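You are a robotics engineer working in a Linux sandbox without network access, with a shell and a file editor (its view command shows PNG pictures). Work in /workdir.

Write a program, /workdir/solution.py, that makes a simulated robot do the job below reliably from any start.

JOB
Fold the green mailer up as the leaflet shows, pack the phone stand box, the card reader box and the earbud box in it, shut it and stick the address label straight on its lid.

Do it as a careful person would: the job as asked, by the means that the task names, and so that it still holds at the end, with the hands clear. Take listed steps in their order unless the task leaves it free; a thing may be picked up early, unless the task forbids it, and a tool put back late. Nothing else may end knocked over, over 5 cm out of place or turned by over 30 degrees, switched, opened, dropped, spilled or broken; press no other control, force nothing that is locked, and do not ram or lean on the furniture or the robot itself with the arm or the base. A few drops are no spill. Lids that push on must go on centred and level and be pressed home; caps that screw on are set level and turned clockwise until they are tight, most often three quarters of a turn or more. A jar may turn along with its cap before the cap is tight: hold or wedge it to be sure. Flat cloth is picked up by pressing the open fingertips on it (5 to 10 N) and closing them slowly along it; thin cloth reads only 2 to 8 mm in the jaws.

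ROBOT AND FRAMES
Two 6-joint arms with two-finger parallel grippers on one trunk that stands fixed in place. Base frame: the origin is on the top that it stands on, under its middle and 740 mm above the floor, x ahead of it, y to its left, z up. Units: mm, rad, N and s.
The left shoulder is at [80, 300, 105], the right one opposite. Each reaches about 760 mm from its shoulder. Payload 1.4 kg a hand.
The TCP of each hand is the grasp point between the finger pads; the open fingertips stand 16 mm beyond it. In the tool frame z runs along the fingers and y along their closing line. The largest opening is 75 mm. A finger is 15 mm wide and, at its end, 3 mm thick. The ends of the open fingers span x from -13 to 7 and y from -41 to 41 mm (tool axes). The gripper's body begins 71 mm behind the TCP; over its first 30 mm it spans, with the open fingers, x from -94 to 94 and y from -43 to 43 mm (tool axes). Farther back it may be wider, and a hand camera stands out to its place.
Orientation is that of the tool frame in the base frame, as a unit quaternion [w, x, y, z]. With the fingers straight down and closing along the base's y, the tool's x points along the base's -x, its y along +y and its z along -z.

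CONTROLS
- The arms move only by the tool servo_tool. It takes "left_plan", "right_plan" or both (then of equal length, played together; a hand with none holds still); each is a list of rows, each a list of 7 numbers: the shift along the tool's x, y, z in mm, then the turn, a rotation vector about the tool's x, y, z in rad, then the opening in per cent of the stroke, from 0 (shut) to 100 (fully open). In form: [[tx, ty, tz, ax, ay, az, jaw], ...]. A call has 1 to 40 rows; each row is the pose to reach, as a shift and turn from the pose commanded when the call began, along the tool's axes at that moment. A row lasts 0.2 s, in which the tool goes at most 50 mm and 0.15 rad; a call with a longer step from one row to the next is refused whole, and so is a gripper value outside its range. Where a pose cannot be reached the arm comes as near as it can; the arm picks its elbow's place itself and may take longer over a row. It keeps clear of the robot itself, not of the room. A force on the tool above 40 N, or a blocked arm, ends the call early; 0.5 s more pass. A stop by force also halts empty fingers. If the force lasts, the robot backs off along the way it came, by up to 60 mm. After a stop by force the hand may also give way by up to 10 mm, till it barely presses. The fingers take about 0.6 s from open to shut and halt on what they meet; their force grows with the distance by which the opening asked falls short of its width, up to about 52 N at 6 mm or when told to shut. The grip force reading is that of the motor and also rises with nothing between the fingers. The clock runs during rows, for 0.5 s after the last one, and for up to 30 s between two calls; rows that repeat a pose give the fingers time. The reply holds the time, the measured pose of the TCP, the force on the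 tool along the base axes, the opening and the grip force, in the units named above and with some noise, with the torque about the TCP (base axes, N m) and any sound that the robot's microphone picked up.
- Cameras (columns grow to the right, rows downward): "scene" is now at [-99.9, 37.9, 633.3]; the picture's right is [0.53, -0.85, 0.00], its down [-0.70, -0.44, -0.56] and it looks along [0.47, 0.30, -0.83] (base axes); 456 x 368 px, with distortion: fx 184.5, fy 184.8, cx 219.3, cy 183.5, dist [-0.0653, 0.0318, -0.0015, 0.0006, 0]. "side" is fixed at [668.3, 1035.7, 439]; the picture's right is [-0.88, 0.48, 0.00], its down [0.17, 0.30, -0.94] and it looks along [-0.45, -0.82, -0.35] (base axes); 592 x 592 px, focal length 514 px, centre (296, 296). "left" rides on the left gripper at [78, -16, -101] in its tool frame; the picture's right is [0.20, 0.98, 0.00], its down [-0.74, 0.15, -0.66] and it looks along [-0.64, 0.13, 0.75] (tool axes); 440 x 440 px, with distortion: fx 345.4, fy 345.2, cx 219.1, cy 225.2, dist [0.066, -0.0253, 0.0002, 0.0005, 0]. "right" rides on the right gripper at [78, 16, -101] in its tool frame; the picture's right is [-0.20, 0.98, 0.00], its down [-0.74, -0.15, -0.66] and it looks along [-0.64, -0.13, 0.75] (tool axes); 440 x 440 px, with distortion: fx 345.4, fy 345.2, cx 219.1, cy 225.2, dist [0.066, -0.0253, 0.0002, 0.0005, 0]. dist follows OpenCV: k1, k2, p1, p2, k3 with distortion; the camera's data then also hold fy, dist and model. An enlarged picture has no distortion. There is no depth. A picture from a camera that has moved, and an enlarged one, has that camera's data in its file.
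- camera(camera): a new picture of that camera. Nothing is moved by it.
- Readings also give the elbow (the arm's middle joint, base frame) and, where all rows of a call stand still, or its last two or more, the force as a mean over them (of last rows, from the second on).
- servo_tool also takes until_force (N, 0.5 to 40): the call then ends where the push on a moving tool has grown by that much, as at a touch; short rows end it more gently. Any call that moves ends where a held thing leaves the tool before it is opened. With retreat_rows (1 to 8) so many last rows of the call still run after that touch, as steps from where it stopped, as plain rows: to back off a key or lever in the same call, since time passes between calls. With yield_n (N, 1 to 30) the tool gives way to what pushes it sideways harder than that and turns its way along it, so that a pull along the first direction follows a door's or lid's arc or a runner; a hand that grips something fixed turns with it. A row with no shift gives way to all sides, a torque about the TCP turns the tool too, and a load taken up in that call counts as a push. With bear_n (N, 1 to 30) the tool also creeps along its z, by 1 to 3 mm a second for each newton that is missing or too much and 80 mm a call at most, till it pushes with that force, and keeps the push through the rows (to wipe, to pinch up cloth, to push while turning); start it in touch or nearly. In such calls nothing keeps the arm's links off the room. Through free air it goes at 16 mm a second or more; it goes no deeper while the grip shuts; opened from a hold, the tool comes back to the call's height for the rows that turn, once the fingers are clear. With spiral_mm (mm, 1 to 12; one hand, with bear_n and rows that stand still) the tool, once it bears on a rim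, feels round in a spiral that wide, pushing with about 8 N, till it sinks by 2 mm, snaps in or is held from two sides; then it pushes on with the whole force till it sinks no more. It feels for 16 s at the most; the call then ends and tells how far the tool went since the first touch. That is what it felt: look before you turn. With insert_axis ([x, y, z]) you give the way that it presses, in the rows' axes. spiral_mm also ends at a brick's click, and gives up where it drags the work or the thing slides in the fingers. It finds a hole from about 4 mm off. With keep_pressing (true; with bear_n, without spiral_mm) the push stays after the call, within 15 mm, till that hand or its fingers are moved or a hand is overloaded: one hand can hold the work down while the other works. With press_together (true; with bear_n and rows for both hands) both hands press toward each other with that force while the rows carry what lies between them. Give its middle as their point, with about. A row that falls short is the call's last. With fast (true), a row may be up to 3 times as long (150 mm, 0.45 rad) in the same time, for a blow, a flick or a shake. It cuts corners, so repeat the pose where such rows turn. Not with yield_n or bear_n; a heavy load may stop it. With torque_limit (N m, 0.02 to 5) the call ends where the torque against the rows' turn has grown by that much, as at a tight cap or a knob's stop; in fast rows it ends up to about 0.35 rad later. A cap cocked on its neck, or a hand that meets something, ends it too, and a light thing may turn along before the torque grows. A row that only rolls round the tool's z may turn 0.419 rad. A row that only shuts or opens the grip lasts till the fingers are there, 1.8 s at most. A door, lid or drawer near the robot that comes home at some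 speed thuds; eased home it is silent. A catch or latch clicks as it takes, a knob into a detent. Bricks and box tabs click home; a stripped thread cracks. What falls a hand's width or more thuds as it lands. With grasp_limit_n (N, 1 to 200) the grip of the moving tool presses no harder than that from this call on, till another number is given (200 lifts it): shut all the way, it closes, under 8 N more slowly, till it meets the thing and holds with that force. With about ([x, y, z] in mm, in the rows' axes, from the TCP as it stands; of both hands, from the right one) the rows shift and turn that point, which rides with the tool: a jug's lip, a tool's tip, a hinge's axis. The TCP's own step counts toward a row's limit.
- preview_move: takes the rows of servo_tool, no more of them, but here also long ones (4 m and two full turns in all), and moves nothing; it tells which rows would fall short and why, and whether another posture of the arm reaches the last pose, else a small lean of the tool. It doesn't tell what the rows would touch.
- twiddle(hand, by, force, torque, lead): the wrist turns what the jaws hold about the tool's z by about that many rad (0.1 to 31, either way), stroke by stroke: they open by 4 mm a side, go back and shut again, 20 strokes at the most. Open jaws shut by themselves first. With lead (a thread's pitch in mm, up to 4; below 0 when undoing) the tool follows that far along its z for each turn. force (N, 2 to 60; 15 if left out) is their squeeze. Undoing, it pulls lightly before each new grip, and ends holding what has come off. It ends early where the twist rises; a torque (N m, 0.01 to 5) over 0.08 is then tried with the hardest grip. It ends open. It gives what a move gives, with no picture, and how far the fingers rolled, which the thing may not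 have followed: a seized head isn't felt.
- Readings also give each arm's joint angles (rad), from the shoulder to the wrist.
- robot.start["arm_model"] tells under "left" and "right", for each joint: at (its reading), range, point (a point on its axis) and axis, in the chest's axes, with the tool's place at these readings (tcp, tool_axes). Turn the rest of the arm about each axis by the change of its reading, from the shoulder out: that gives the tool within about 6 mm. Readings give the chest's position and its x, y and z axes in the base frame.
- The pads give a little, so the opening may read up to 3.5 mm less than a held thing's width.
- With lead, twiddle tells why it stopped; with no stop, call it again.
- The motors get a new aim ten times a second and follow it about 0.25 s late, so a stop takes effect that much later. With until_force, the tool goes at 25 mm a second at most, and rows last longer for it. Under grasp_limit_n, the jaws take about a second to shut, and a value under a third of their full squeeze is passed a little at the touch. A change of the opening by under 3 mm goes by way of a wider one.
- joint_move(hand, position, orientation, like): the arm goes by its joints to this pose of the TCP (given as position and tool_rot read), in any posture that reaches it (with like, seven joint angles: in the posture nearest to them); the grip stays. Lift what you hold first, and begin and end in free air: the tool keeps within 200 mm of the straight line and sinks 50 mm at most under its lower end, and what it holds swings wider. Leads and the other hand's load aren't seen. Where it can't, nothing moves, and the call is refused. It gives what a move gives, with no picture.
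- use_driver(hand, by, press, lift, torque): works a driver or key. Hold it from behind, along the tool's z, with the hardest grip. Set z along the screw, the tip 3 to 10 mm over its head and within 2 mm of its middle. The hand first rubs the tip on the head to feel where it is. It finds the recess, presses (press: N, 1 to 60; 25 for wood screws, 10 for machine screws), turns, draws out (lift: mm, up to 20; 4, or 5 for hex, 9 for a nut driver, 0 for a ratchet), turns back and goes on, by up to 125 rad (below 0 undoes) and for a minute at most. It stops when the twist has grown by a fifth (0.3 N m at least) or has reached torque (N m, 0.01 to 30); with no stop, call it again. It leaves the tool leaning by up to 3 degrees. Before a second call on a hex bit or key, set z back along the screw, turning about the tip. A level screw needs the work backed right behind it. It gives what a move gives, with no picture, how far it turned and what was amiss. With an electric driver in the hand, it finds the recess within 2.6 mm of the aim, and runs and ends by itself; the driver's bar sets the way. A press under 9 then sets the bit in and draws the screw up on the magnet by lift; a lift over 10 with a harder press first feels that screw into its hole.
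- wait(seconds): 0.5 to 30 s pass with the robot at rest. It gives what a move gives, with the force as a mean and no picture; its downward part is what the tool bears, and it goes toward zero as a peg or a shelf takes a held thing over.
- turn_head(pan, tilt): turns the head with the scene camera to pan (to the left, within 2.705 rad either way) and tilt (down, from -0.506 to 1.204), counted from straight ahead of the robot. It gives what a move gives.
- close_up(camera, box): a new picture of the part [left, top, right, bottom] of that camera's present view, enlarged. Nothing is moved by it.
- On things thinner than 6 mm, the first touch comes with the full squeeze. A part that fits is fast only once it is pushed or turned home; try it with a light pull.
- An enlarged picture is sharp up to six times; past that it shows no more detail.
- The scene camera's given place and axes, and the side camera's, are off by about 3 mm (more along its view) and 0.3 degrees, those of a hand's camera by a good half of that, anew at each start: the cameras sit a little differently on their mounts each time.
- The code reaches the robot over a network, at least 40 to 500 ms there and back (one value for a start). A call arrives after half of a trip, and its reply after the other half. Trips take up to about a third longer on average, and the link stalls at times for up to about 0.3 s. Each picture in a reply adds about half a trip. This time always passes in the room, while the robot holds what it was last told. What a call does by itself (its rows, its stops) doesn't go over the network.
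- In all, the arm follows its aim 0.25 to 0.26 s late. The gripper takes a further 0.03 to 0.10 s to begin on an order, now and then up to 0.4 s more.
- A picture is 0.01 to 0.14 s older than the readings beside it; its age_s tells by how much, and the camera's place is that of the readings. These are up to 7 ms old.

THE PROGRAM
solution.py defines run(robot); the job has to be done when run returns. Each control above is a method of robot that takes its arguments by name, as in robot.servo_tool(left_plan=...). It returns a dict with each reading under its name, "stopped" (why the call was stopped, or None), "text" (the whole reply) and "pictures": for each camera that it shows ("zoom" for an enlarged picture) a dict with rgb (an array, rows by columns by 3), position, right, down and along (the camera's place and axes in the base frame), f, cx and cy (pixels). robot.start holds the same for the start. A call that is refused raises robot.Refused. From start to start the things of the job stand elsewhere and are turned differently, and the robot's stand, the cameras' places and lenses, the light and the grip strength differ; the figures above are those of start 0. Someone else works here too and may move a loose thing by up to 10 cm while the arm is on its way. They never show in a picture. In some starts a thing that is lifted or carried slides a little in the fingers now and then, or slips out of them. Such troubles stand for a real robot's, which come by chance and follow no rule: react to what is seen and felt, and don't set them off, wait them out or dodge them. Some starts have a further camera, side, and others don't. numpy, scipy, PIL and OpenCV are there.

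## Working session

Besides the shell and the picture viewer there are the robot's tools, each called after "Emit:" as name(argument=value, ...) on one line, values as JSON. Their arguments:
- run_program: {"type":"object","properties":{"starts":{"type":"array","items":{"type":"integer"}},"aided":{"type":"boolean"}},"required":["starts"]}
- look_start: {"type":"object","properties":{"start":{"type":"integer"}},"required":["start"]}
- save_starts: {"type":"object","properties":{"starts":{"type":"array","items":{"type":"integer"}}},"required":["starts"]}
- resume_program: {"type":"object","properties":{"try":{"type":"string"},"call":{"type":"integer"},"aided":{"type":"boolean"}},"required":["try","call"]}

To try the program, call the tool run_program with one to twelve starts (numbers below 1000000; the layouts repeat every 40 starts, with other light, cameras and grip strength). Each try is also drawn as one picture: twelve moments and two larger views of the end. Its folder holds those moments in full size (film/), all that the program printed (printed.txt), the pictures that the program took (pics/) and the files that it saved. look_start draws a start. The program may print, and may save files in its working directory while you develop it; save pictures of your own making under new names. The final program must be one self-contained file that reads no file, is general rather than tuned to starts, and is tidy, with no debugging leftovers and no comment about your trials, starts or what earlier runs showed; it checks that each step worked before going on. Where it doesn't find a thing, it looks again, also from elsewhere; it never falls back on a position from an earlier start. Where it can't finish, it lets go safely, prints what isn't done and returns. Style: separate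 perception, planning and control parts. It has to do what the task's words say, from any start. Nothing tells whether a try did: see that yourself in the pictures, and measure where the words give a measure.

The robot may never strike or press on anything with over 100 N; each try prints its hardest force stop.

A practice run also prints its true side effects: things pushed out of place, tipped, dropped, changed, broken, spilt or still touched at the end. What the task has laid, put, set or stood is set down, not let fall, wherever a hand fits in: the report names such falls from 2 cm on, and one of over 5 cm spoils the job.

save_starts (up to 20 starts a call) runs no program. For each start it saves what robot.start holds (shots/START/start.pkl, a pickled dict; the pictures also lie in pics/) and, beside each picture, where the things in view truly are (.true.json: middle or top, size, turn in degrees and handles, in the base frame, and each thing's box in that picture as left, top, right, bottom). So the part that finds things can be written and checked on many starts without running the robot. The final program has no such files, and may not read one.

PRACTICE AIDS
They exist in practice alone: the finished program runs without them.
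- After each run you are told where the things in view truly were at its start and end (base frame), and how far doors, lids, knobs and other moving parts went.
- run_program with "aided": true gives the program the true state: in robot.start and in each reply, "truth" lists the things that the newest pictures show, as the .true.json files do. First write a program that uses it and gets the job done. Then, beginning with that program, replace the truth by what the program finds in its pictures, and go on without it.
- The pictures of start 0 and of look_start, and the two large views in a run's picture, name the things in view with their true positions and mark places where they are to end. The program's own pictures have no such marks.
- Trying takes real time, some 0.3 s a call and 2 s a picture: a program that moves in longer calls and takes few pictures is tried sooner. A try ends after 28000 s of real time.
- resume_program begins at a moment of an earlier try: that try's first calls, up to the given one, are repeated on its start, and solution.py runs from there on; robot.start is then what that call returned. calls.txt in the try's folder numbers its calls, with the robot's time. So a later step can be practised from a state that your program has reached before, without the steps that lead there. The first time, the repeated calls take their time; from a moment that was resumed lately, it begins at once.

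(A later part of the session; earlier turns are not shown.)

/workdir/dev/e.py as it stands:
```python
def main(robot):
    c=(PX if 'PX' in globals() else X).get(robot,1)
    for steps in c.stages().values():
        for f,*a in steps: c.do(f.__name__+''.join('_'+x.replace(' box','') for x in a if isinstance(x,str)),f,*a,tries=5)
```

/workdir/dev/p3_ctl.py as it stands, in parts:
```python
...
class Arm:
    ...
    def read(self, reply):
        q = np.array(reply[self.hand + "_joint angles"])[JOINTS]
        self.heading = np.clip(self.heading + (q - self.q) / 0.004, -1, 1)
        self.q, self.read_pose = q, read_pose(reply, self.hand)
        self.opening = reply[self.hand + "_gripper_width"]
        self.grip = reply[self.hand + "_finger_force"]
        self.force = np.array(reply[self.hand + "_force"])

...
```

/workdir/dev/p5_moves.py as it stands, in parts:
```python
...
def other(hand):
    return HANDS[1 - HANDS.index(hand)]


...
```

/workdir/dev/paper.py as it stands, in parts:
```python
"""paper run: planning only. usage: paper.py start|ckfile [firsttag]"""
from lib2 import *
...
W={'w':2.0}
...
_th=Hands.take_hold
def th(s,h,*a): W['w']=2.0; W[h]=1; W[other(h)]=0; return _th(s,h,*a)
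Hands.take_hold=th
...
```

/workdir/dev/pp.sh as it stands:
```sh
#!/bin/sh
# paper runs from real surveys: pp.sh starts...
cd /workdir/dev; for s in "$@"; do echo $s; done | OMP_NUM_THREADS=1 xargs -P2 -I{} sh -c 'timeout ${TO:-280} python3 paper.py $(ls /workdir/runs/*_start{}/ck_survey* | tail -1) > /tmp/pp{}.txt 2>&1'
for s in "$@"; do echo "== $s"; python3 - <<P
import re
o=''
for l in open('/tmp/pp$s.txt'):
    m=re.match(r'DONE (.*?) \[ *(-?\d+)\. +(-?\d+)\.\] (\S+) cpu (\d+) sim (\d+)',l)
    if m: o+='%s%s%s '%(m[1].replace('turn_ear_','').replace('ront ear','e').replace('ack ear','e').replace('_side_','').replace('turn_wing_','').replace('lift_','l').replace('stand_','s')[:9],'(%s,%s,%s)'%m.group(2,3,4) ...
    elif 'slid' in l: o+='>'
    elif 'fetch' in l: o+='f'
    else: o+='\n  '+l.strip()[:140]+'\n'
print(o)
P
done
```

```bash
cd /workdir/dev; cat p7_eyes.py; cat x.py
```

```text
# ----------------------------------------------------------------------------
# Perception, part 2: what is believed about the things, the arms and the cameras
# ----------------------------------------------------------------------------

ITEMS = {"phone stand box": BoxShape("red", (100, 45, 17)), "card reader box": BoxShape("yellow", (70, 40, 17)),
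         "earbud box": BoxShape("purple", (55, 55, 20))}
FEEDER, LEAFLET = (120, 118, 75), (420, 195, 270)
LABEL = BoxShape("white", (100, 92, 0.2), FEEDER[2])
LABEL_AHEAD = 37.0  # how far the label's middle lies from the feeder's, along the label's y
SHAPES = {"mailer": CARD_SHAPE, "label": LABEL, **ITEMS}


class Belief:
    """Named lists of numbers with their joint covariance."""

    def __init__(self):
        self.slot, self.mean, self.doubt = {}, np.zeros(0), np.zeros((0, 0))
        self.sought, self.met = np.zeros(0, int), np.zeros(0, bool)  # in the last fit: whose edge each point was, and if it was found

    def __contains__(self, name):
        return name in self.slot

    def __getitem__(self, name):
        return self.mean[self.slot[name]]

    def spread(self, name):
        return np.sqrt(np.diag(self.doubt)[self.slot[name]])

    def put(self, name, values, spread, part=slice(None)):
        """Sets values afresh, forgetting what was known of them."""
        if name not in self.slot:
            self.slot[name] = len(self.mean) + np.arange(len(values))
            self.mean, self.doubt = np.pad(self.mean, (0, len(values))), np.pad(self.doubt, (0, len(values)))
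        at = self.slot[name][part]
        self.mean[at], self.doubt[at], self.doubt[:, at] = values, 0, 0
        self.doubt[at, at] = np.square(spread)

    def forget(self, name):
        del self.slot[name]

    def blur(self, name, spread, part=slice(None), keep=1.0):
        """Adds doubt to some values, after shrinking them to a share."""
        at = self.slot[name][part]
        self.mean[at] *= keep
        self.doubt[at] *= keep
        self.doubt[:, at] *= keep
        self.doubt[at, at] += np.square(spread)

    def sensitivity(self, source, eye):
        """How a camera shifts and turns, in its own axes, with all the values; eye(errors) gives its pose."""
        errors, H = self[source], np.zeros((6, len(self.mean)))
        back = inv(eye(errors))
        for at, step in zip(self.slot[source], np.eye(len(errors)) * 1e-5):
            D = back @ eye(errors + step)
            H[:, at] = np.r_[D[:3, 3], D[2, 1], D[0, 2], D[1, 0]] / 1e-5
        return H

    def fit(self, view, name, rough=False):
        """Fits a thing to a picture, and takes over what that tells if the fit is good."""
        shape, camera, values = SHAPES[name], view.eye(self[view.source]), self[name]
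        H = np.vstack([self.sensitivity(view.source, view.eye), np.eye(len(self.mean))[self.slot[name]]])
        L = np.linalg.cholesky(H @ self.doubt @ H.T + 1e-10 * np.eye(len(H)))

        def model(z):
            y = L @ z
            return camera @ pose(rot(y[3:6]), y[:3]), shape.poses(values + y[6:])

        z = fit_outline(view, shape, model, np.zeros(len(H)), 9) if rough else np.zeros(len(H))
        if shape is CARD_SHAPE:
            z, doubt, parts, met = best_fit(view, shape, model, fit_edges(view, shape, model, z, (12, 7, 4))[0] if rough else z)
        else:
            z, doubt, parts, met = fit_edges(view, shape, model, z, (7, 4, 2.5, 2))
        good = met.sum() >= max(15, 0.5 * len(met)) and np.abs(z).max() < 5
        if good:
            gain = self.doubt @ np.linalg.solve(L, H).T
            self.mean = self.mean + gain @ z
            self.doubt = self.doubt + gain @ (doubt - np.eye(len(z))) @ gain.T
            view.pose = view.eye(self[view.source])
        self.sought, self.met = parts, met
        return good


def top_view(view, image, height, low, high, cell):
    """An image of a view as seen from above on a level plane, rows along x, and where the view shows that plane."""
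    x, y = np.meshgrid(np.arange(low[0], high[0], cell), np.arange(low[1], high[1], cell), indexing="ij")
    uv = view.project(np.stack([x, y, 0 * x + height], -1))
    return view.sample(image, uv), view.clear(uv)


def search_mailer(view, cell=5.0, radius=66):
    """Where the flat blank best covers the green in a picture, and what share of it is seen there."""
    low = np.array([-500.0, -1000.0])
    green, clear = top_view(view, view.colour("green"), CARD, low, (1000, 1000), cell)
    votes, best = (np.where(green > 0.04, 1, -1) * clear).astype(np.float32), (0, None)
    for yaw in np.radians(np.arange(0, 360, 5)):
        stamp = np.zeros((2 * radius + 1,) * 2, np.float32)
        for panel in PANELS.values():
            cv2.fillPoly(stamp, [np.round((panel.outline @ rot(EZ * yaw)[:2, :2].T)[:, ::-1] / cell + radius).astype(np.int32)], 1)
        _, score, _, at = cv2.minMaxLoc(cv2.matchTemplate(votes, stamp, cv2.TM_CCORR) / stamp.sum())
        if score > best[0]:
            best = score, [*(low + (np.array(at[::-1]) + radius) * cell), wrap(yaw)]
    return best[1], best[0]


def search_box(view, shape, near=None):
    """Where patches of a box's colour and of about its size lie, the likeliest or nearest first."""
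    mask = ((view.colour(shape.colour) > 0.06) & (view.blocked == 0)).astype(np.uint8)
    count, _, stats, middles = cv2.connectedComponentsWithStats(cv2.morphologyEx(mask, cv2.MORPH_CLOSE, np.ones((3, 3))))
    found, half = [], shape.size[2] / 2
    for area, middle in zip(stats[1:, 4], view.ground(middles[1:], shape.foot + half) if count > 1 else ()):
        whole = cv2.contourArea(cv2.convexHull(view.project(middle + shape.corners - EZ * half).astype(np.float32)))
        if 0.3 < area / max(whole, 1) < 1.8 and np.linalg.norm(middle[:2]) < 1100:
            found.append((abs(np.log(area / whole)) if near is None else np.linalg.norm(middle[:2] - near[:2]), *middle[:2]))
    return [np.array(each[1:]) for each in sorted(found)]


def feeder_side(view, xy, yaw):
    """The label's yaw at which its feeder best covers the dark grey round it, and what share of the feeder is that grey."""
    def patch(shape, T):
        mask = np.zeros_like(view.blocked)
        cv2.fillConvexPoly(mask, cv2.convexHull(view.project(apply(T, shape.corners)).astype(np.int32)), 1)
        return (mask > 0) & (view.blocked == 0)

    label = patch(LABEL, LABEL.poses([*xy, yaw])["box"])
    if not label.any():
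        return yaw, 0.0
    dark = (view.light < 0.5 * np.percentile(view.light[label], 90)) & (view.shares[..., 2] > view.shares[..., 0] - 0.01) & (view.colour("green") < 0.04)
    yaws = yaw + np.arange(4) * np.pi / 2
    bodies = [patch(BoxShape(None, FEEDER), flat_pose(*xy, a) @ shift(-LABEL_AHEAD * EY)) & ~label for a in yaws]
    best = np.argmax([(2 * dark[body] - 1).sum() for body in bodies])
    return wrap(yaws[best]), dark[bodies[best]].sum() / max(bodies[best].sum(), 1)


def feeder_solids(place):
    return {"feeder": Box(place, FEEDER), "label": Box(place @ shift((0, LABEL_AHEAD, LABEL.foot - 2)), (*LABEL.size[:2], 4))}


class Ground:
    """A map of where bare table has been seen."""

    CELL, LOW, HIGH = 8.0, np.array([-600.0, -1000.0]), np.array([1000.0, 1000.0])

    def __init__(self, view, place):
        """Learns the table's colour from beside the blank."""
        uv = view.project(apply(place, [(x, y, 0) for x in np.arange(-300, 100, 10) for y in np.arange(-260, 261, 10)]))[None]
        shares = view.sample(view.shares, uv)[view.clear(uv) & (view.sample(view.colour("green"), uv) < 0.03) & (view.sample(view.shares[..., 0] - view.shares[..., 2], uv) > 0.03)]
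        self.tint = np.median(shares - shares[:, 1:2], 0)
        self.bare, self.white = np.zeros((2, *np.ceil((self.HIGH - self.LOW) / self.CELL).astype(int)), bool)
        self.front = place[:3, 0]

    def add(self, view):
        off = np.linalg.norm(view.shares - view.shares[..., 1:2] - self.tint, axis=2).astype(np.float32)
        off, clear = top_view(view, off, 0, self.LOW, self.HIGH, self.CELL)
        self.bare |= cv2.morphologyEx((clear & (off < 0.035)).astype(np.uint8), cv2.MORPH_OPEN, np.ones((3, 3))) > 0
        self.white |= clear & (top_view(view, view.colour("white"), 0, self.LOW, self.HIGH, self.CELL)[0] > 0.02)

    def cells(self, xy):
        return np.clip(np.round((np.asarray(xy)[..., :2] - self.LOW) / self.CELL).astype(int), 0, np.array(self.bare.shape) - 1)

    def outline(self):
        """The table's outline: the hull of the larger bare patches."""
        _, patches, stats, _ = cv2.connectedComponentsWithStats(self.bare.astype(np.uint8))
        cells = np.argwhere(self.bare & (stats[patches, 4] > 80))
        return cv2.convexHull((self.LOW + cells * self.CELL).astype(np.float32))

    def fixtures(self):
        """The leaflet's stand, and the walls that may rise from the table's back and ends."""
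        middle, size, angle = cv2.minAreaRect(self.outline())
        table, cells = flat_pose(*middle, np.radians(angle)), np.argwhere(self.white)
        on_table = (np.abs(apply(inv(table), np.c_[self.LOW + cells * self.CELL, np.zeros(len(cells))])[:, :2]) < np.array(size) / 2 - 25).all(1)
        white = np.zeros(self.white.shape, np.uint8)
        white[tuple(cells[on_table].T)] = 1
        white = cv2.morphologyEx(cv2.morphologyEx(white, cv2.MORPH_CLOSE, np.ones((7, 7))), cv2.MORPH_OPEN, np.ones((5, 5)))
        _, patches, stats, _ = cv2.connectedComponentsWithStats(white)
        sheet = self.LOW + np.argwhere(patches == 1 + np.argmax(np.r_[stats[1:, 4], 0])) * self.CELL
        sheet, seen = np.c_[sheet, np.zeros(len(sheet))], len(sheet) > 350
        ways = np.array([sign * table[:3, int(size[1] < size[0])] for sign in (1, -1)])
        front = ways[np.argmax(ways @ (table[:3, 3] - sheet.mean(0) if seen else self.front))]
        along, found = np.cross(front, EZ), {}
        for name, out, reach in (("back wall", -front, min(size) / 2), ("end wall", along, max(size) / 2), ("other end wall", -along, max(size) / 2)):
            found[name] = Solid(pose(axes(out, x=EZ), table[:3, 3] + out * reach), rectangle(4000, 4000), 20, 2000)
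        if seen:
            foot = np.percentile(sheet @ front, 99.5) + self.CELL
            ends = np.percentile(sheet[sheet @ front > foot - 70] @ along, (0, 100))
            spare = 10 + max(0, LEAFLET[0] - np.ptp(ends))
            found["leaflet"] = Solid(pose(np.column_stack([front, EZ, along]), foot * front),
                                     [(0, 0), (-0.7 * LEAFLET[1], LEAFLET[2]), (-LEAFLET[1], 0)], ends[0] - spare, ends[1] + spare)
        return found

    def room_at(self, xy):
        """How far bare table reaches all round some points."""
        distance = cv2.distanceTransform(self.bare.astype(np.uint8), cv2.DIST_L2, 3) * self.CELL
        return distance[tuple(np.moveaxis(self.cells(xy), -1, 0))]


def best_yaw(view, shape, xy):
    patches, yaws = Patches(view, shape.colour, 110), np.radians(np.arange(0, 180, 9))
    return yaws[np.argmin([(patches.misses(shape, view.pose, shape.poses([*xy, yaw])) ** 2).sum() for yaw in yaws])]


class Eyes:
    """Takes pictures and keeps the belief up to date with them."""

    def __init__(self, arms):
        self.arms, self.robot, self.belief = arms, arms.robot, Belief()
        self.belief.put("scene", np.zeros(6), [2.5, 2.5, 5, .005, .005, .005])
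        for hand in HANDS:
            self.belief.put(hand, arms[hand].kin.errors, Kinematics.SPREAD)
        self.posture = {hand: arms[hand].q for hand in HANDS}
        self.head = self.robot.start["pictures"]["scene"]

    def prepared(self, view, source, eye):
        """A view from the best-known place of its camera, with the robot blocked out."""
        view.source, view.eye, view.pose = source, eye, eye(self.belief[source])
        for hand in HANDS:
            arm, doubt = self.arms[hand], min(2.5 + 400 * self.belief.spread(hand)[:3].min(), 12)
            view.block_hand(arm.pose, arm.opening, 3.5 if hand == source else doubt)
            balls = np.c_[arm_balls(arm.kin, arm.true_q, arm.opening), RADII][RADII > 9]
            view.block_balls(np.vstack([balls[-9:] if hand == source else balls + [0, 0, 0, doubt / 2], [(*arm.kin.base[:2], z, 45) for z in (20, 60)]]))
        view.block_balls(POLE[:-2])
        return view

    def scene_view(self, picture):
        view = View(picture)
        given = view.pose
        return self.prepared(view, "scene", lambda errors: given @ pose(rot(errors[3:]), errors[:3]))

    def hand_view(self, hand, picture=None):
        picture = picture or self.arms.take(self.robot.camera(camera=hand))["pictures"][hand]
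        arm = self.arms[hand]
        q, heading, keep = arm.q, arm.heading, np.exp(-np.linalg.norm(arm.q - self.posture[hand]) / 0.6)
        self.belief.blur(hand, Kinematics.SPREAD[Kinematics.LOCAL] * np.sqrt(1 - keep ** 2), Kinematics.LOCAL, keep)
        self.posture[hand] = q
        return self.prepared(View(picture), hand, lambda errors: arm.camera(q, heading, errors))

    def turn_head(self, point):
        pan = np.clip(np.arctan2(point[1], point[0] + 160), -2.7, 2.7)
        self.arms.take(self.robot.turn_head(pan=float(pan), tilt=float(min(np.arctan2(630, np.hypot(point[0] + 100, point[1])), 1.2))))
        return self.whole_view()

    def whole_view(self):
        self.head = self.arms.take(self.robot.camera(camera="scene"))["pictures"]["scene"]
        return self.scene_view(self.head)

    def head_view(self, point, radius):
        """An enlarged picture of a ball, from the head."""
        points = point + radius * np.vstack([np.eye(3), -np.eye(3)[:2]])
        head = View(self.head)
        if not head.shows(head.project(points), 0).all():
            head = self.turn_head(point)
        uv = np.clip(head.project(points), 0, head.size)
        half = min(max(np.ptp(uv, axis=0).max() / 2, 36), head.size.min() / 2)
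        middle = np.clip((uv.min(0) + uv.max(0)) / 2, half, head.size - half)
        box = [int(v) for v in (*(middle - half), *(middle + half))]
        return self.scene_view(self.arms.take(self.robot.close_up(camera="scene", box=box))["pictures"]["zoom"])

    def fit(self, view, name, rough=False):
        good = self.belief.fit(view, name, rough)
        self.recall(self.belief)
        return good

    def find_box(self, view, name):
        """Looks for a box anywhere in a picture; one from the head is enlarged for it."""
        shape, known = SHAPES[name], name in self.belief
        for xy in search_box(view, shape, self.belief[name] if known else None)[:3]:
            if shape is LABEL and feeder_side(view, xy, best_yaw(view, shape, xy))[1] < 0.5:
                continue
            close = self.head_view(np.r_[xy, shape.foot], 0.5 * shape.size[0] + 50) if view.source == "scene" else view
            xy = [*search_box(close, shape, xy), xy][0]
            yaw, was = best_yaw(close, shape, xy), self.belief[name][2] if known else 0.0
            yaw = was + wrap(yaw - was, np.pi / 2 if shape.size[0] == shape.size[1] else np.pi)
< truncated lines 274-304 >
...t(view, "mailer")
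        for part, name in enumerate(CARD_SHAPE.creases, 1):
            met = self.belief.met[self.belief.sought == part]
            if (met.sum() < max(8, 0.75 * len(met)) if name in worked else good and len(met) >= 10 and met.mean() < 0.3):
                if self.seek_panel(view, name, before, good):
                    good = True
                elif good and met.sum() < 0.5 * len(met):
                    self.belief.put("mailer", before["mailer"][2 + part], before.spread("mailer")[2 + part], 2 + part)
        if not good and len(self.belief.met) >= 30:
            self.belief.blur("mailer", [40, 40, 0.15], slice(3))
            good = self.fit(view, "mailer", rough=True) and self.belief.met.sum() > max(50, 0.6 * len(self.belief.met))
            if not good:
                self.recall(before)
        return good

    def seek_mailer(self, view):
        """Looks for the mailer, folded as it was, well away from where it lay."""
        patches, before, values = Patches(view, "green", 32), copy.deepcopy(self.belief), self.belief["mailer"]
        tried = values[:3] + np.array(list(itertools.product(range(-105, 106, 35), range(-105, 106, 35), (-0.6, -0.3, 0, 0.3, 0.6))))
        misses = [np.square(patches.misses(CARD_SHAPE, view.pose, CARD_SHAPE.poses(np.r_[place, values[3:]]), 1.5)).sum() for place in tried]
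        for place in tried[np.argsort(misses)[:3]]:
            self.belief.put("mailer", place, [25, 25, 0.2], slice(3))
            if self.fit(view, "mailer", rough=True) and self.belief.met.mean() > 0.6:
                return True
            self.recall(copy.deepcopy(before))
        return False

    def seek_panel(self, view, name, before, good):
        """Tries a crease at all its angles. If one fits clearly better, the picture is fitted anew from the belief before it."""
        at, tried, scores = CARD_SHAPE.creases.index(name), np.arange(-30, 140, 3.0), []
        values, fitted = self.belief["mailer"], self.belief
        beyond = [3 + i for i, each in enumerate(CARD_SHAPE.creases) if PANELS[each].parent == name]
        values[beyond] = before["mailer"][beyond]
        for values[3 + at] in tried:
            scores.append(agreement(Edges(view, CARD_SHAPE, view.pose, CARD_SHAPE.poses(values)).met(2.5 if good else 6)))
        self.belief = copy.deepcopy(before)
        self.belief.put("mailer", tried[np.argmax(scores)], 5, 3 + at)
        better = self.fit(view, "mailer") and agreement(self.belief.met) > agreement(fitted.met) + 10
        met = self.belief.met[self.belief.sought == 1 + at]
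        if better and met.sum() >= max(8, 0.6 * len(met)):
            before.put("mailer", self.belief["mailer"][3 + at], 5, 3 + at)
            return True
        self.recall(fitted)
        view.pose = view.eye(fitted[view.source])
        return False

    def doubt(self, name):
        """By how many degrees a crease's angle is in doubt."""
        return self.belief.spread("mailer")[3 + CARD_SHAPE.creases.index(name)]

    def recall(self, belief):
        self.belief = belief
        for hand in HANDS:
            self.arms[hand].kin.adopt(belief[hand])

    def expect(self, angles=(), spread=3.0, place=None, slip=0.0):
        """Takes note of what a move should have done to the mailer, and by how many mm that may have slipped."""
        if slip:
            folded, spreads = np.abs(self.belief["mailer"][3:]) > 8, self.belief.spread("mailer")[3:]
            self.belief.blur("mailer", np.where(folded, 3.0 * (spreads < 6), 1.2 * (spreads < 2)), slice(3, None))
        for name in angles:
            self.belief.put("mailer", angles[name], spread, 3 + CARD_SHAPE.creases.index(name))
        if place is not None:
            self.belief.put("mailer", [*place[:2, 3], yaw_of(place)], np.zeros(3), slice(3))
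        self.belief.blur("mailer", [slip, slip, slip / 120], slice(3))

    def solids(self):
        """The loose things that have been found."""
        found = {name: Box(shape.poses(self.belief[name])["box"], shape.size) for name, shape in ITEMS.items() if name in self.belief}
        return {**found, **feeder_solids(flat_pose(*self.belief["label"]) @ shift(-LABEL_AHEAD * EY))} if "label" in self.belief else found

    @property
    def place(self):
        return flat_pose(*self.belief["mailer"][:3])

    @property
    def angles(self):
        return dict(zip(CARD_SHAPE.creases, self.belief["mailer"][3:]))

# ---- dev experiment helper (aided)
import os
TN={'front':'front wall','back':'back wall','lid':'lid','tuck':'tuck flap'}
for t_,s_ in (('+','right'),('-','left')):
    for a_,b_ in (('front ear','front ear'),('back ear','back ear'),('outer','outer wall'),('top','wall top'),('inner','inner wall'),('wing','lid wing')): TN[a_+t_]=s_+' '+b_
class Proxy:
    clicks=0
    def __init__(s,robot): s.r=robot; s.n=0; s.start=robot.start; s.Refused=robot.Refused; s.tr={}; s.last=[]; s.t=0; s.note(robot.start)
    def note(s,r):
        T=r.get('truth') or []; s.truth=T; s.t=r.get('time_s',s.t)
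        for t in T: s.tr[t['name'].replace('green mailer ','')]=t
        s.last=[t['name'].replace('green mailer ','') for t in T]
        if r.get('stopped'): print('  STOP',r['stopped'][:70])
        for l in r.get('text','').splitlines():
            if 'heard' in l or 'sound' in l.lower() or 'click' in l: print('  SOUND',l[:100]); s.clicks+='click' in l
    def __getattr__(s,k):
        def f(**a): s.n+=1; r=getattr(s.r,k)(**a); s.note(r); return r
        return f
def ang(a): return ' '.join('%s=%.0f'%(k.replace('ront ear','e').replace('ack ear','e'),v) for k,v in a.items() if abs(v)>1.5)
def foot(R,tag):
    o,t,i=np.radians(np.cumsum([R.tr[TN[n+tag]]['now'] if TN[n+tag] in R.tr else 0 for n in ('outer','top','inner')]))
    return 103.24+65.07*np.cos(o)+6.8*np.cos(t)+66*np.cos(i), 1.5+65.07*np.sin(o)+6.8*np.sin(t)+66*np.sin(i)
class XE(Eyes):
    TRUE=True; LOG=False
    def truth_angles(s): R=s.robot; return {n:R.tr[t]['now'] for n,t in TN.items() if t in R.last}
    def track(s,view,worked=()):
        R=s.robot; ta=s.truth_angles(); before=copy.deepcopy(s.belief)
        if 'TW' in globals():
            M=TW.body('floor'); s.expect(TW.angles(),0.7,place=flat_pose(*M[:2,3],yaw_of(M))@shift(TW.P.get('off',(0,0,0)))); s.belief.blur('mailer',[.3,.3,.003],slice(3)); return True
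        t=time.time(); ok=Eyes.track(s,view,worked); met=s.belief.met; o=''; A=s.angles
        if 'green mailer' in R.last:
            m=R.tr['green mailer']; o='err %s %.1f t%.0f'%(np.round(s.place[:2,3]-m['centre'][:2]).astype(int),wrap(np.degrees(yaw_of(s.place))-m['yaw'],90),m.get('tilt',0))
        off={n:a for n,a in ta.items() if abs(A[n]-a)>6 and n[:3]!='top'}
        s.k=getattr(s,'k',0)+1; s.off={**{n:a for n,a in getattr(s,'off',{}).items() if n not in ta},**off}
        print('   see%d'%s.k,view.source,ok,'%d/%d'%(met.sum(),len(met)),o,'%.1fs'%(time.time()-t),*['%s=%.0f~%.0f(%.0f)'%(n.replace(' ear','e'),A[n],s.doubt(n),a) for n,a in off.items()])
        v=copy.copy(view); v.eye=None; v.known={}; v.smooth=v.shares=None
        dump((v,before['mailer'],before.spread('mailer'),s.belief['mailer'],ta,ok,R.truth),'v%03d.pkl'%s.k)
        return ok
def fix(c):
    for d in (c.room.things,c.room.fixtures):
        for v in d.values(): Solid.__init__(v,v.pose,v.outline,v.low,v.high)
    c.room.__dict__.setdefault('filled',0); c.room.caution=0; c.failures=0; return c
def adapt(c):
    c.arms.__dict__.setdefault('clicks',0)
    c.__dict__.setdefault('loose',['label',*ITEMS]); c.__dict__.setdefault('holding',None); c.__dict__.setdefault('done',[]); c.__dict__.setdefault('home',None); c.snapping=False; B=c.eyes.belief; B.__dict__.setdefault('met',np.zeros(0,bool)); B.__dict__.setdefault('sought',np.zeros(0,int))
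    if 'slide' in c.done: c.done+=['settle']
class X(Job):
    @staticmethod
    def get(robot,verbose=1):
        P=Proxy(robot)
        if 'arm_model' in robot.start and robot.start.get('time_s',0)<2:
            c=X.__new__(X); A=Arms(P); Hands.__init__(c,A,XE(A)); c.loose=['label',*ITEMS]; c.done=[]; c.home=None; c.snapping=False; c.n=0; c.side=View(robot.start['pictures']['side']) if 'side' in robot.start['pictures'] else None
        else:
            t0=robot.start['time_s']; print('t0',t0)
            for f in sorted(glob.glob('/workdir/runs/*/ck_*.pkl'),key=lambda f:(abs(float(f.split('_')[-1][:-4])-t0)//3,-int(f.split('/')[3][:3])))[:12]:
                c,P.n,P.tr=undump(f); e=max(np.abs(c.arms[h].q-np.array(robot.start[h+'_joint angles'])[JOINTS]).max() for h in HANDS)
                if e<.02: break
            else: raise Exception('no checkpoint')
            print('resumed',f); adapt(c)
        if 'TW' in globals():
            M=TW.body('floor'); c.eyes.belief.put('mailer',np.r_[M[:2,3],yaw_of(M),np.zeros(len(CARD_SHAPE.creases))],np.full(3+len(CARD_SHAPE.creases),.01)); c.expect(TW.angles(),.7)
            for h in HANDS: c.eyes.belief.put(h,0*Kinematics.SPREAD,Kinematics.SPREAD*.01)
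            for n in TW.loose:
                if n in ITEMS and np.linalg.norm(TW.body(n)[:2,3]-M[:2,3])<30: c.room.filled=54; c.loose.remove(n)
                elif n in ITEMS: B=TW.body(n); c.eyes.belief.put(n,[*B[:2,3],yaw_of(B)],[1,1,.01])
            c.eyes.recall(c.eyes.belief); c.refresh(); X.look_round=X.look; c.first=os.environ['FROM']; c.side=None
        fix(c)
        c.robot=c.arms.robot=c.eyes.robot=P; c.verbose=verbose; c.room.__dict__.setdefault('filled',0); c.__dict__.setdefault('loose',['label',*ITEMS]); c.__dict__.setdefault('holding',None); return c
    def do(s,tag,f,*a,tries=4,go_on=False):
        if getattr(s,'first',None) in (tag,None): s.first=None
        if tag in s.done or s.first: return
        try: s.attempt(f,*a,tries=tries)
        except Trouble:
            if not go_on: s.obs('failed'); raise
            print('FAILED',tag)
        s.done.append(tag); s.obs(tag); P=s.robot; s.arms.wait(0.5)
        s.robot=s.arms.robot=s.eyes.robot=None
        dump((s,P.n,P.tr),'ck_%s_%.1f.pkl'%(tag.replace(' ','_'),P.t)); s.robot=s.arms.robot=s.eyes.robot=P
        M=s.room.place; print('DONE',tag,'call',P.n,'t=%.0f cpu=%.0f'%(P.t,time.process_time()),np.round(M[:2,3]),'%.0f'%np.degrees(yaw_of(M)),ang(s.angles))
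    def look(s,*h,**k):
        Job.look(s,*h,**k); bad={n:a for n,a in getattr(s.eyes,'off',{}).items() if abs(s.angles[n]-a)>14}; s.eyes.off={}
        if bad: print('MISS',{n:'%.0f>%.0f'%(s.angles[n],a) for n,a in bad.items()})
    FIX=True
    def way(s,hand,start,goal,openings,solids,balls,load=None):
        w=Job.way(s,hand,start,goal,openings,solids,balls,load)
        if not w:
            kin=s.arms[hand].kin; f=lambda q,o:'%.0f/%.0f'%(clearance(arm_balls(kin,q[None],o),solids)[0],robot_clearance(kin,arm_balls(kin,q[None],o),balls)[0])
            print('   noway',hand,np.round(np.degrees(start)),f(start,openings[0]),np.round(np.degrees(goal)),f(goal,openings[1]))
            s.nw=getattr(s,'nw',0)+1; dump((hand,kin,start,goal,openings,solids,balls,load),'noway%d.pkl'%s.nw)
        return w
    def obs(s,tag):
        if 'TW' in globals(): return
        if tag[:4] in ('lock','shut','stic','pack'): print('  TRUE',ang(s.eyes.truth_angles())); s.report()
        if tag in ('stand_clear','shut_lid','failed'):
            P=apply(s.room.place,(0,0,60)); s.snap(P,150,tag); v=s.eyes.head_view(P,150); s.save({'rgb':v.rgb},'head'+tag); print('  TRUE',ang(s.eyes.truth_angles())); s.report()
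    def report(s):
        R=s.robot; m=R.tr.get('green mailer')
        if not m: return
        M=flat_pose(*m['centre'][:2],yaw_of(s.room.place)+np.radians(wrap(m['yaw']-np.degrees(yaw_of(s.room.place)),90)))
        print('  IN',*['%s %s y%.0f t%s;'%(n[:5],np.round(apply(inv(M),R.tr[n]['centre'])).astype(int),wrap(R.tr[n]['yaw']-m['yaw'],90),R.tr[n].get('tilt')) for n in (*ITEMS,'address label') if n in R.last and np.linalg.norm(np.array(R.tr[n]['centre'][:2])-M[:2,3])<130])
    def tell(s,name):
        t=s.robot.tr.get({'label':'address label'}.get(name,name)); b=s.eyes.belief[name] if name in s.eyes.belief else None
        print('  ',name,'believed',None if b is None else np.round(b*[1,1,57.3]),'true',t and (np.round(t['centre']),t.get('yaw'),t.get('tilt')))
    def locate(s,name,*a): Job.locate(s,name,*a); s.tell(name)
    def come_free(s):
        e=sys.exc_info()[1]
        if not isinstance(e,Trouble): traceback.print_exc(limit=-2,file=sys.stdout)
        elif type(s) is X:
            P=s.robot; s.robot=s.arms.robot=s.eyes.robot=None; dump((s,P.n,P.tr),'bad_%d.pkl'%P.n); s.robot=s.arms.robot=s.eyes.robot=P; print('  at call',P.n)
        Job.come_free(s)
    def snap(s,P,half=100,tag=''):
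        if s.side is None: return
        c=s.side; uv=c.project(np.array(P,float)); k=c.f[0]*half/apply(inv(c.pose),P)[2]
        try: r=s.arms.take(s.robot.close_up(camera='side',box=[int(uv[0]-k),int(uv[1]-k),int(uv[0]+k),int(uv[1]+k)]))
        except s.robot.Refused: return
        s.save(r['pictures']['zoom'],tag)
    def cam(s,cam,tag=''): s.save(s.arms.take(s.robot.camera(camera=cam))['pictures'][cam],tag)
    def save(s,p,tag):
        s.n+=1; cv2.imwrite('s%02d_%s.png'%(s.n,tag.replace(' ','_')),(255*(p['rgb'][:,:,::-1]/255.)**0.7).astype(np.uint8))
    def trace(s,h,st,effort,lag):
        if not s.verbose: return
        if st.tag=='feel': print('  feel %.1f'%lag); return
        if st.pose is None: st.pose=st.poses[0]
        if s.snapping: s.snap(s.arms[h].tip,s.snapping,st.tag or '')
        A=s.arms; R=s.robot; a=A[h]; B=inv(s.room.place); now={n:R.tr[t]['now'] for n,t in TN.items() if t in R.last and (abs(R.tr[t]['now']-s.angles.get(n,0))>2.5 or abs(st.angles.get(n,0)-s.angles.get(n,0))>2.5)}
        m=R.tr.get('green mailer'); err=apply(B@a.pose,st.spot)-apply(st.pose,st.spot)
        print(' ',st.tag or '',np.round(apply(B@a.pose,st.spot)).astype(int),'e',np.round(err).astype(int),'f%.0f l%.1f'%(effort,lag),'w%.1f g%.0f'%(a.opening,a.grip),np.round(B[:3,:3]@a.force).astype(int),'M%s y%.0f t%.0f'%(np.round(apply(B,m['centre'])[:2]).astype(int),wrap(m['yaw']-np.degrees(yaw_of(s.room.place)),90),m.get('tilt',0)) if 'green mailer' in R.last else '',ang(now),*(['Y%.2f z%.2f'%foot(R,'+' if st.pose[1,3]>0 else '-')] if st.tag=='squeeze' else []))
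    def planned(s,plan):
        plan=Job.planned(s,plan)
        f=lambda T:'b%.0f d%.0f'%(bearing_of(T[:3,2]),np.degrees(np.arcsin(-T[2,2])))
        if s.verbose and isinstance(plan,Plan): print('PLAN',plan.hand,'%.1f'%plan.cost,f(plan.stations[0].pose),'->',f(plan.stations[-1].pose),'hold '+str(np.round(apply(plan.holder[-2].pose,(0,0,TIP))[:2]))+f(plan.holder[-2].pose) if plan.holder else '')
        return plan

import sys,traceback
def run(robot):
    out=sys.stdout; sys.stdout=open('log.txt','w',1)
    try: main(robot)
    except Exception as e: traceback.print_exc(limit=-3,file=sys.stdout); print(repr(e)[:100],file=out)
    finally: sys.stdout=out
```

```bash
cd /workdir/dev; python3 - <<'E'
s=open('paper.py').read()
s=s.replace("def th(s,h,*a): W['w']=2.0; W[h]=1; W[other(h)]=0; return _th(s,h,*a)","def th(s,h,*a): W['w']=2.0; W[h]=1; W[other(h)]=4.5*(a[-1]=='ear'); return _th(s,h,*a)")
open('paper.py','w').write(s)
E
(timeout 400 python3 paper.py /tmp/pp/start27_raise_side_+.pkl > /tmp/a27.txt 2>&1 & timeout 400 python3 paper.py /tmp/pp/_start4_raise_side_+.pkl > /tmp/a4.txt 2>&1; wait); cat /tmp/a27.txt /tmp/a4.txt
```

```text
    slid left [335.  20.] 140
DONE lock_side_- [335.  20.] 140 cpu 1 sim 72
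    slid left [300.  30.] 180
DONE lock_side_+ [300.  30.] 180 cpu 1 sim 125
DONE turn_wing_wing+ [300.  30.] 180 cpu 0 sim 177
DONE turn_wing_wing- [300.  30.] 180 cpu 0 sim 240
DONE pack_phone stand [300.  30.] 180 cpu 0 sim 274
    slid left [280.   0.] -140
DONE pack_card reader [280.   0.] -140 cpu 1 sim 345
DONE pack_earbud [280.   0.] -140 cpu 1 sim 396
    slid left [290. -90.] -150
DONE crease_tuck [290. -90.] -150 cpu 1 sim 460
    slid left [290. -97.] -100
    slid right [ 290. -110.] 0
DONE shut_lid [ 290. -110.] 0 cpu 6 sim 573
DONE stick_label [ 290. -110.] 0 cpu 1 sim 671
DONE stand_clear [ 290. -110.] 0 cpu 0 sim 676
    slid right [ 284. -217.] -169
DONE lock_side_- [ 284. -217.] -169 cpu 4 sim 79
DONE lock_side_+ [ 284. -217.] -169 cpu 0 sim 125
    slid right [290. -90.] -180
DONE turn_wing_wing+ [290. -90.] -180 cpu 1 sim 211
DONE turn_wing_wing- [290. -90.] -180 cpu 1 sim 273
    fetch phone [ -18. -485.] True [  75. -700.]
    slid right [290. -50.] 100
DONE pack_phone stand [290. -50.] 100 cpu 2 sim 377
DONE pack_card reader [290. -50.] 100 cpu 0 sim 417
DONE pack_earbud [290. -50.] 100 cpu 1 sim 454
    slid left [345. -80.] 30
DONE crease_tuck [345. -80.] 30 cpu 1 sim 519
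DONE shut_lid [345. -80.] 30 cpu 1 sim 588
DONE stick_label [345. -80.] 30 cpu 1 sim 674
DONE stand_clear [345. -80.] 30 cpu 0 sim 681
```

```bash
cd /workdir/dev; nproc; free -g | head -2; time TO=200 sh pp.sh 5 13 37 26 39 23 24 29 6 38
```

```text
2
               total        used        free      shared  buff/cache   available
Mem:               3           0           2           0           0           3
== 5
lfront(287,472,114) settle_in ff>linner-(252,397,176) linner+ sfront fff>f>lback(429,351,-15)[24s] f>sback(468,275,-38) >fe-(267,352,-173) >be-(239,368,-20) ffff
  noway left [-36.   5. 121.  55.  91.  52.] 9/121 [ 12.  -8. 132.  31.  86.  64.] 11/148

  turn_ear: there is no free way for the hands

  noway left [-36.   2. 110.  69.  91.  52.] 15/129 [ 12.  -8. 132.  31.  86.  64.] 11/148

  turn_ear: there is no free way for the hands

  FAIL turn_ear failed

== 13
lfront(248,443,149) settle_in linner- ffff>>linner+(239,321,-153) >sfront(296,315,-117) >lback(458,342,-12)[16s] >>sback(400,354,90) >fe-(401,263,138) >be-(377,306,-10) >fe+(269,351,-141)[14s] >be+(281,366,167) raise- raise+ >lock-(288,241,172) 
  lock_side: no way to do it was found
>lock+(260,247,-129)[20s] >>wing+(273,319,150) >wing-(256,266,5) >pack_phon(268,328,-16) pack_card pack_earb >crease_tu(292,297,137) >shut_lid(242,318,82)[10s] stick_lab sclear 
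== 37
lfront(293,371,98) settle_in linner- f>linner+(394,375,24) >sfront(346,362,53) >lback(425,318,-24) >sback(467,292,-46) >fe-(345,403,-33) >be-(257,361,4) >fe+(266,282,-9) be+ >raise-(270,346,22) >raise+(328,170,-16) >lock-(366,204,165) >lock+(313,307,-129)[13s] >>wing+(356,258,130) >wing-(351,251,27) fpack_phon(351,251,27) pack_card pack_earb >crease_tu(311,248,10) >shut_lid(371,261,42)[11s] stick_lab sclear 
== 26
lfront(184,98,-67) settle_in >linner-(228,146,-109) linner+ sfront >lback(380,86,-1)[10s] sback fe- >be-(400,25,17) >fe+(368,-29,60) >be+(407,-49,8) raise- raise+ >lock-(409,-43,-153) lock+ >wing+(280,95,-150) wing- pack_phon pack_card pack_earb >crease_tu(290,90,150) >>shut_lid(290,110,-0) stick_lab sclear 
== 39
lfront(143,84,171) settle_in f>>linner-(224,193,28) f>linner+(286,259,-18) sfront >lback(350,131,5)[22s] sback[19s] >
  noway left [-92.  23.  52.  63.  90.  -0.] -3/169 [ 11. -23. 154.  14.  70. -97.] 14/67

  noway left [-92.  23.  52.  63.  90.  -0.] -3/169 [ 11. -23. 154.  14.  70. -97.] 14/70

  turn_ear: there is no free way for the hands

  noway left [-92.  23.  52.  63.  90.  -0.] -3/169 [ 11. -23. 154.  14.  70. -97.] 14/67

  noway left [-92.  23.  52.  63.  90.  -0.] -3/169 [ 11. -23. 154.  14.  70. -97.] 14/70

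  turn_ear: there is no free way for the hands

  FAIL turn_ear failed

== 23
lfront(258,95,-4) ffff>settle_in(355,20,-20) linner- linner+ sfront lback sback fe- be- >fe+(320,20,-20) be+ raise- raise+ >lock-(300,-30,-160) lock+ >wing+(290,-90,-180) wing- >pack_phon(280,0,140) >pack_card(280,0,-140) pack_earb >crease_tu(290,-90,-150) 
  shut_lid: no way to do it was found

  shut_lid: no way to do it was found

  FAIL shut_lid failed

== 24
lfront(239,166,14) ffff>settle_in(355,20,-20) linner- linner+ sfront lback sback fe- be- >fe+(335,0,-0) be+ raise- raise+ >lock-(335,20,140) >lock+(300,30,180) wing+ wing- pack_phon >pack_card(280,0,-140) pack_earb >crease_tu(290,-90,-150) >>shut_lid(290,-110,0) stick_lab sclear 
== 29
lfront(405,252,4) fff>settle_in(355,20,-20) linner- linner+ sfront lback sback fe- be- >fe+(320,20,-20) be+ raise- raise+ >lock-(300,-30,-160) lock+ wing+ wing- >pack_phon(280,0,140) >pack_card(280,0,-140) pack_earb >crease_tu(290,-90,-150) >>shut_lid(290,-110,0) stick_lab sclear 
== 6
lfront(269,-226,6) settle_in linner- linner+ sfront >lback(372,-113,1) 
  noway right [ 12. -11.  75.  34.  90.  -0.] 25/233 [ 99.   2. 168. -49. 156. -61.] 25/9

  noway right [ 12. -11.  75.  34.  90.  -0.] 25/226 [ 99.   2. 168. -49. 156. -61.] 25/9

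  stand_back: there is no free way for the hands

  noway right [ 12. -11.  75.  34.  90.  -0.] 25/233 [ 99.   2. 168. -49. 156. -61.] 25/9

  noway right [ 12. -11.  75.  34.  90.  -0.] 25/226 [ 99.   2. 168. -49. 156. -61.] 25/9

  stand_back: there is no free way for the hands

  FAIL stand_back failed

== 38
lfront(315,-245,-33) settle_in >linner-(427,-280,-39) linner+ sfront lback sback >fe-(320,20,-20) be- fe+ be+ raise- raise+ >>lock-(340,0,160) >lock+(331,52,-149) >wing+(290,-90,-180) wing- >pack_phon(300,-90,50) pack_card pack_earb >crease_tu(345,-80,30) shut_lid stick_lab sclear 
real	3m50.877s
user	7m29.738s
sys	0m4.008s
```

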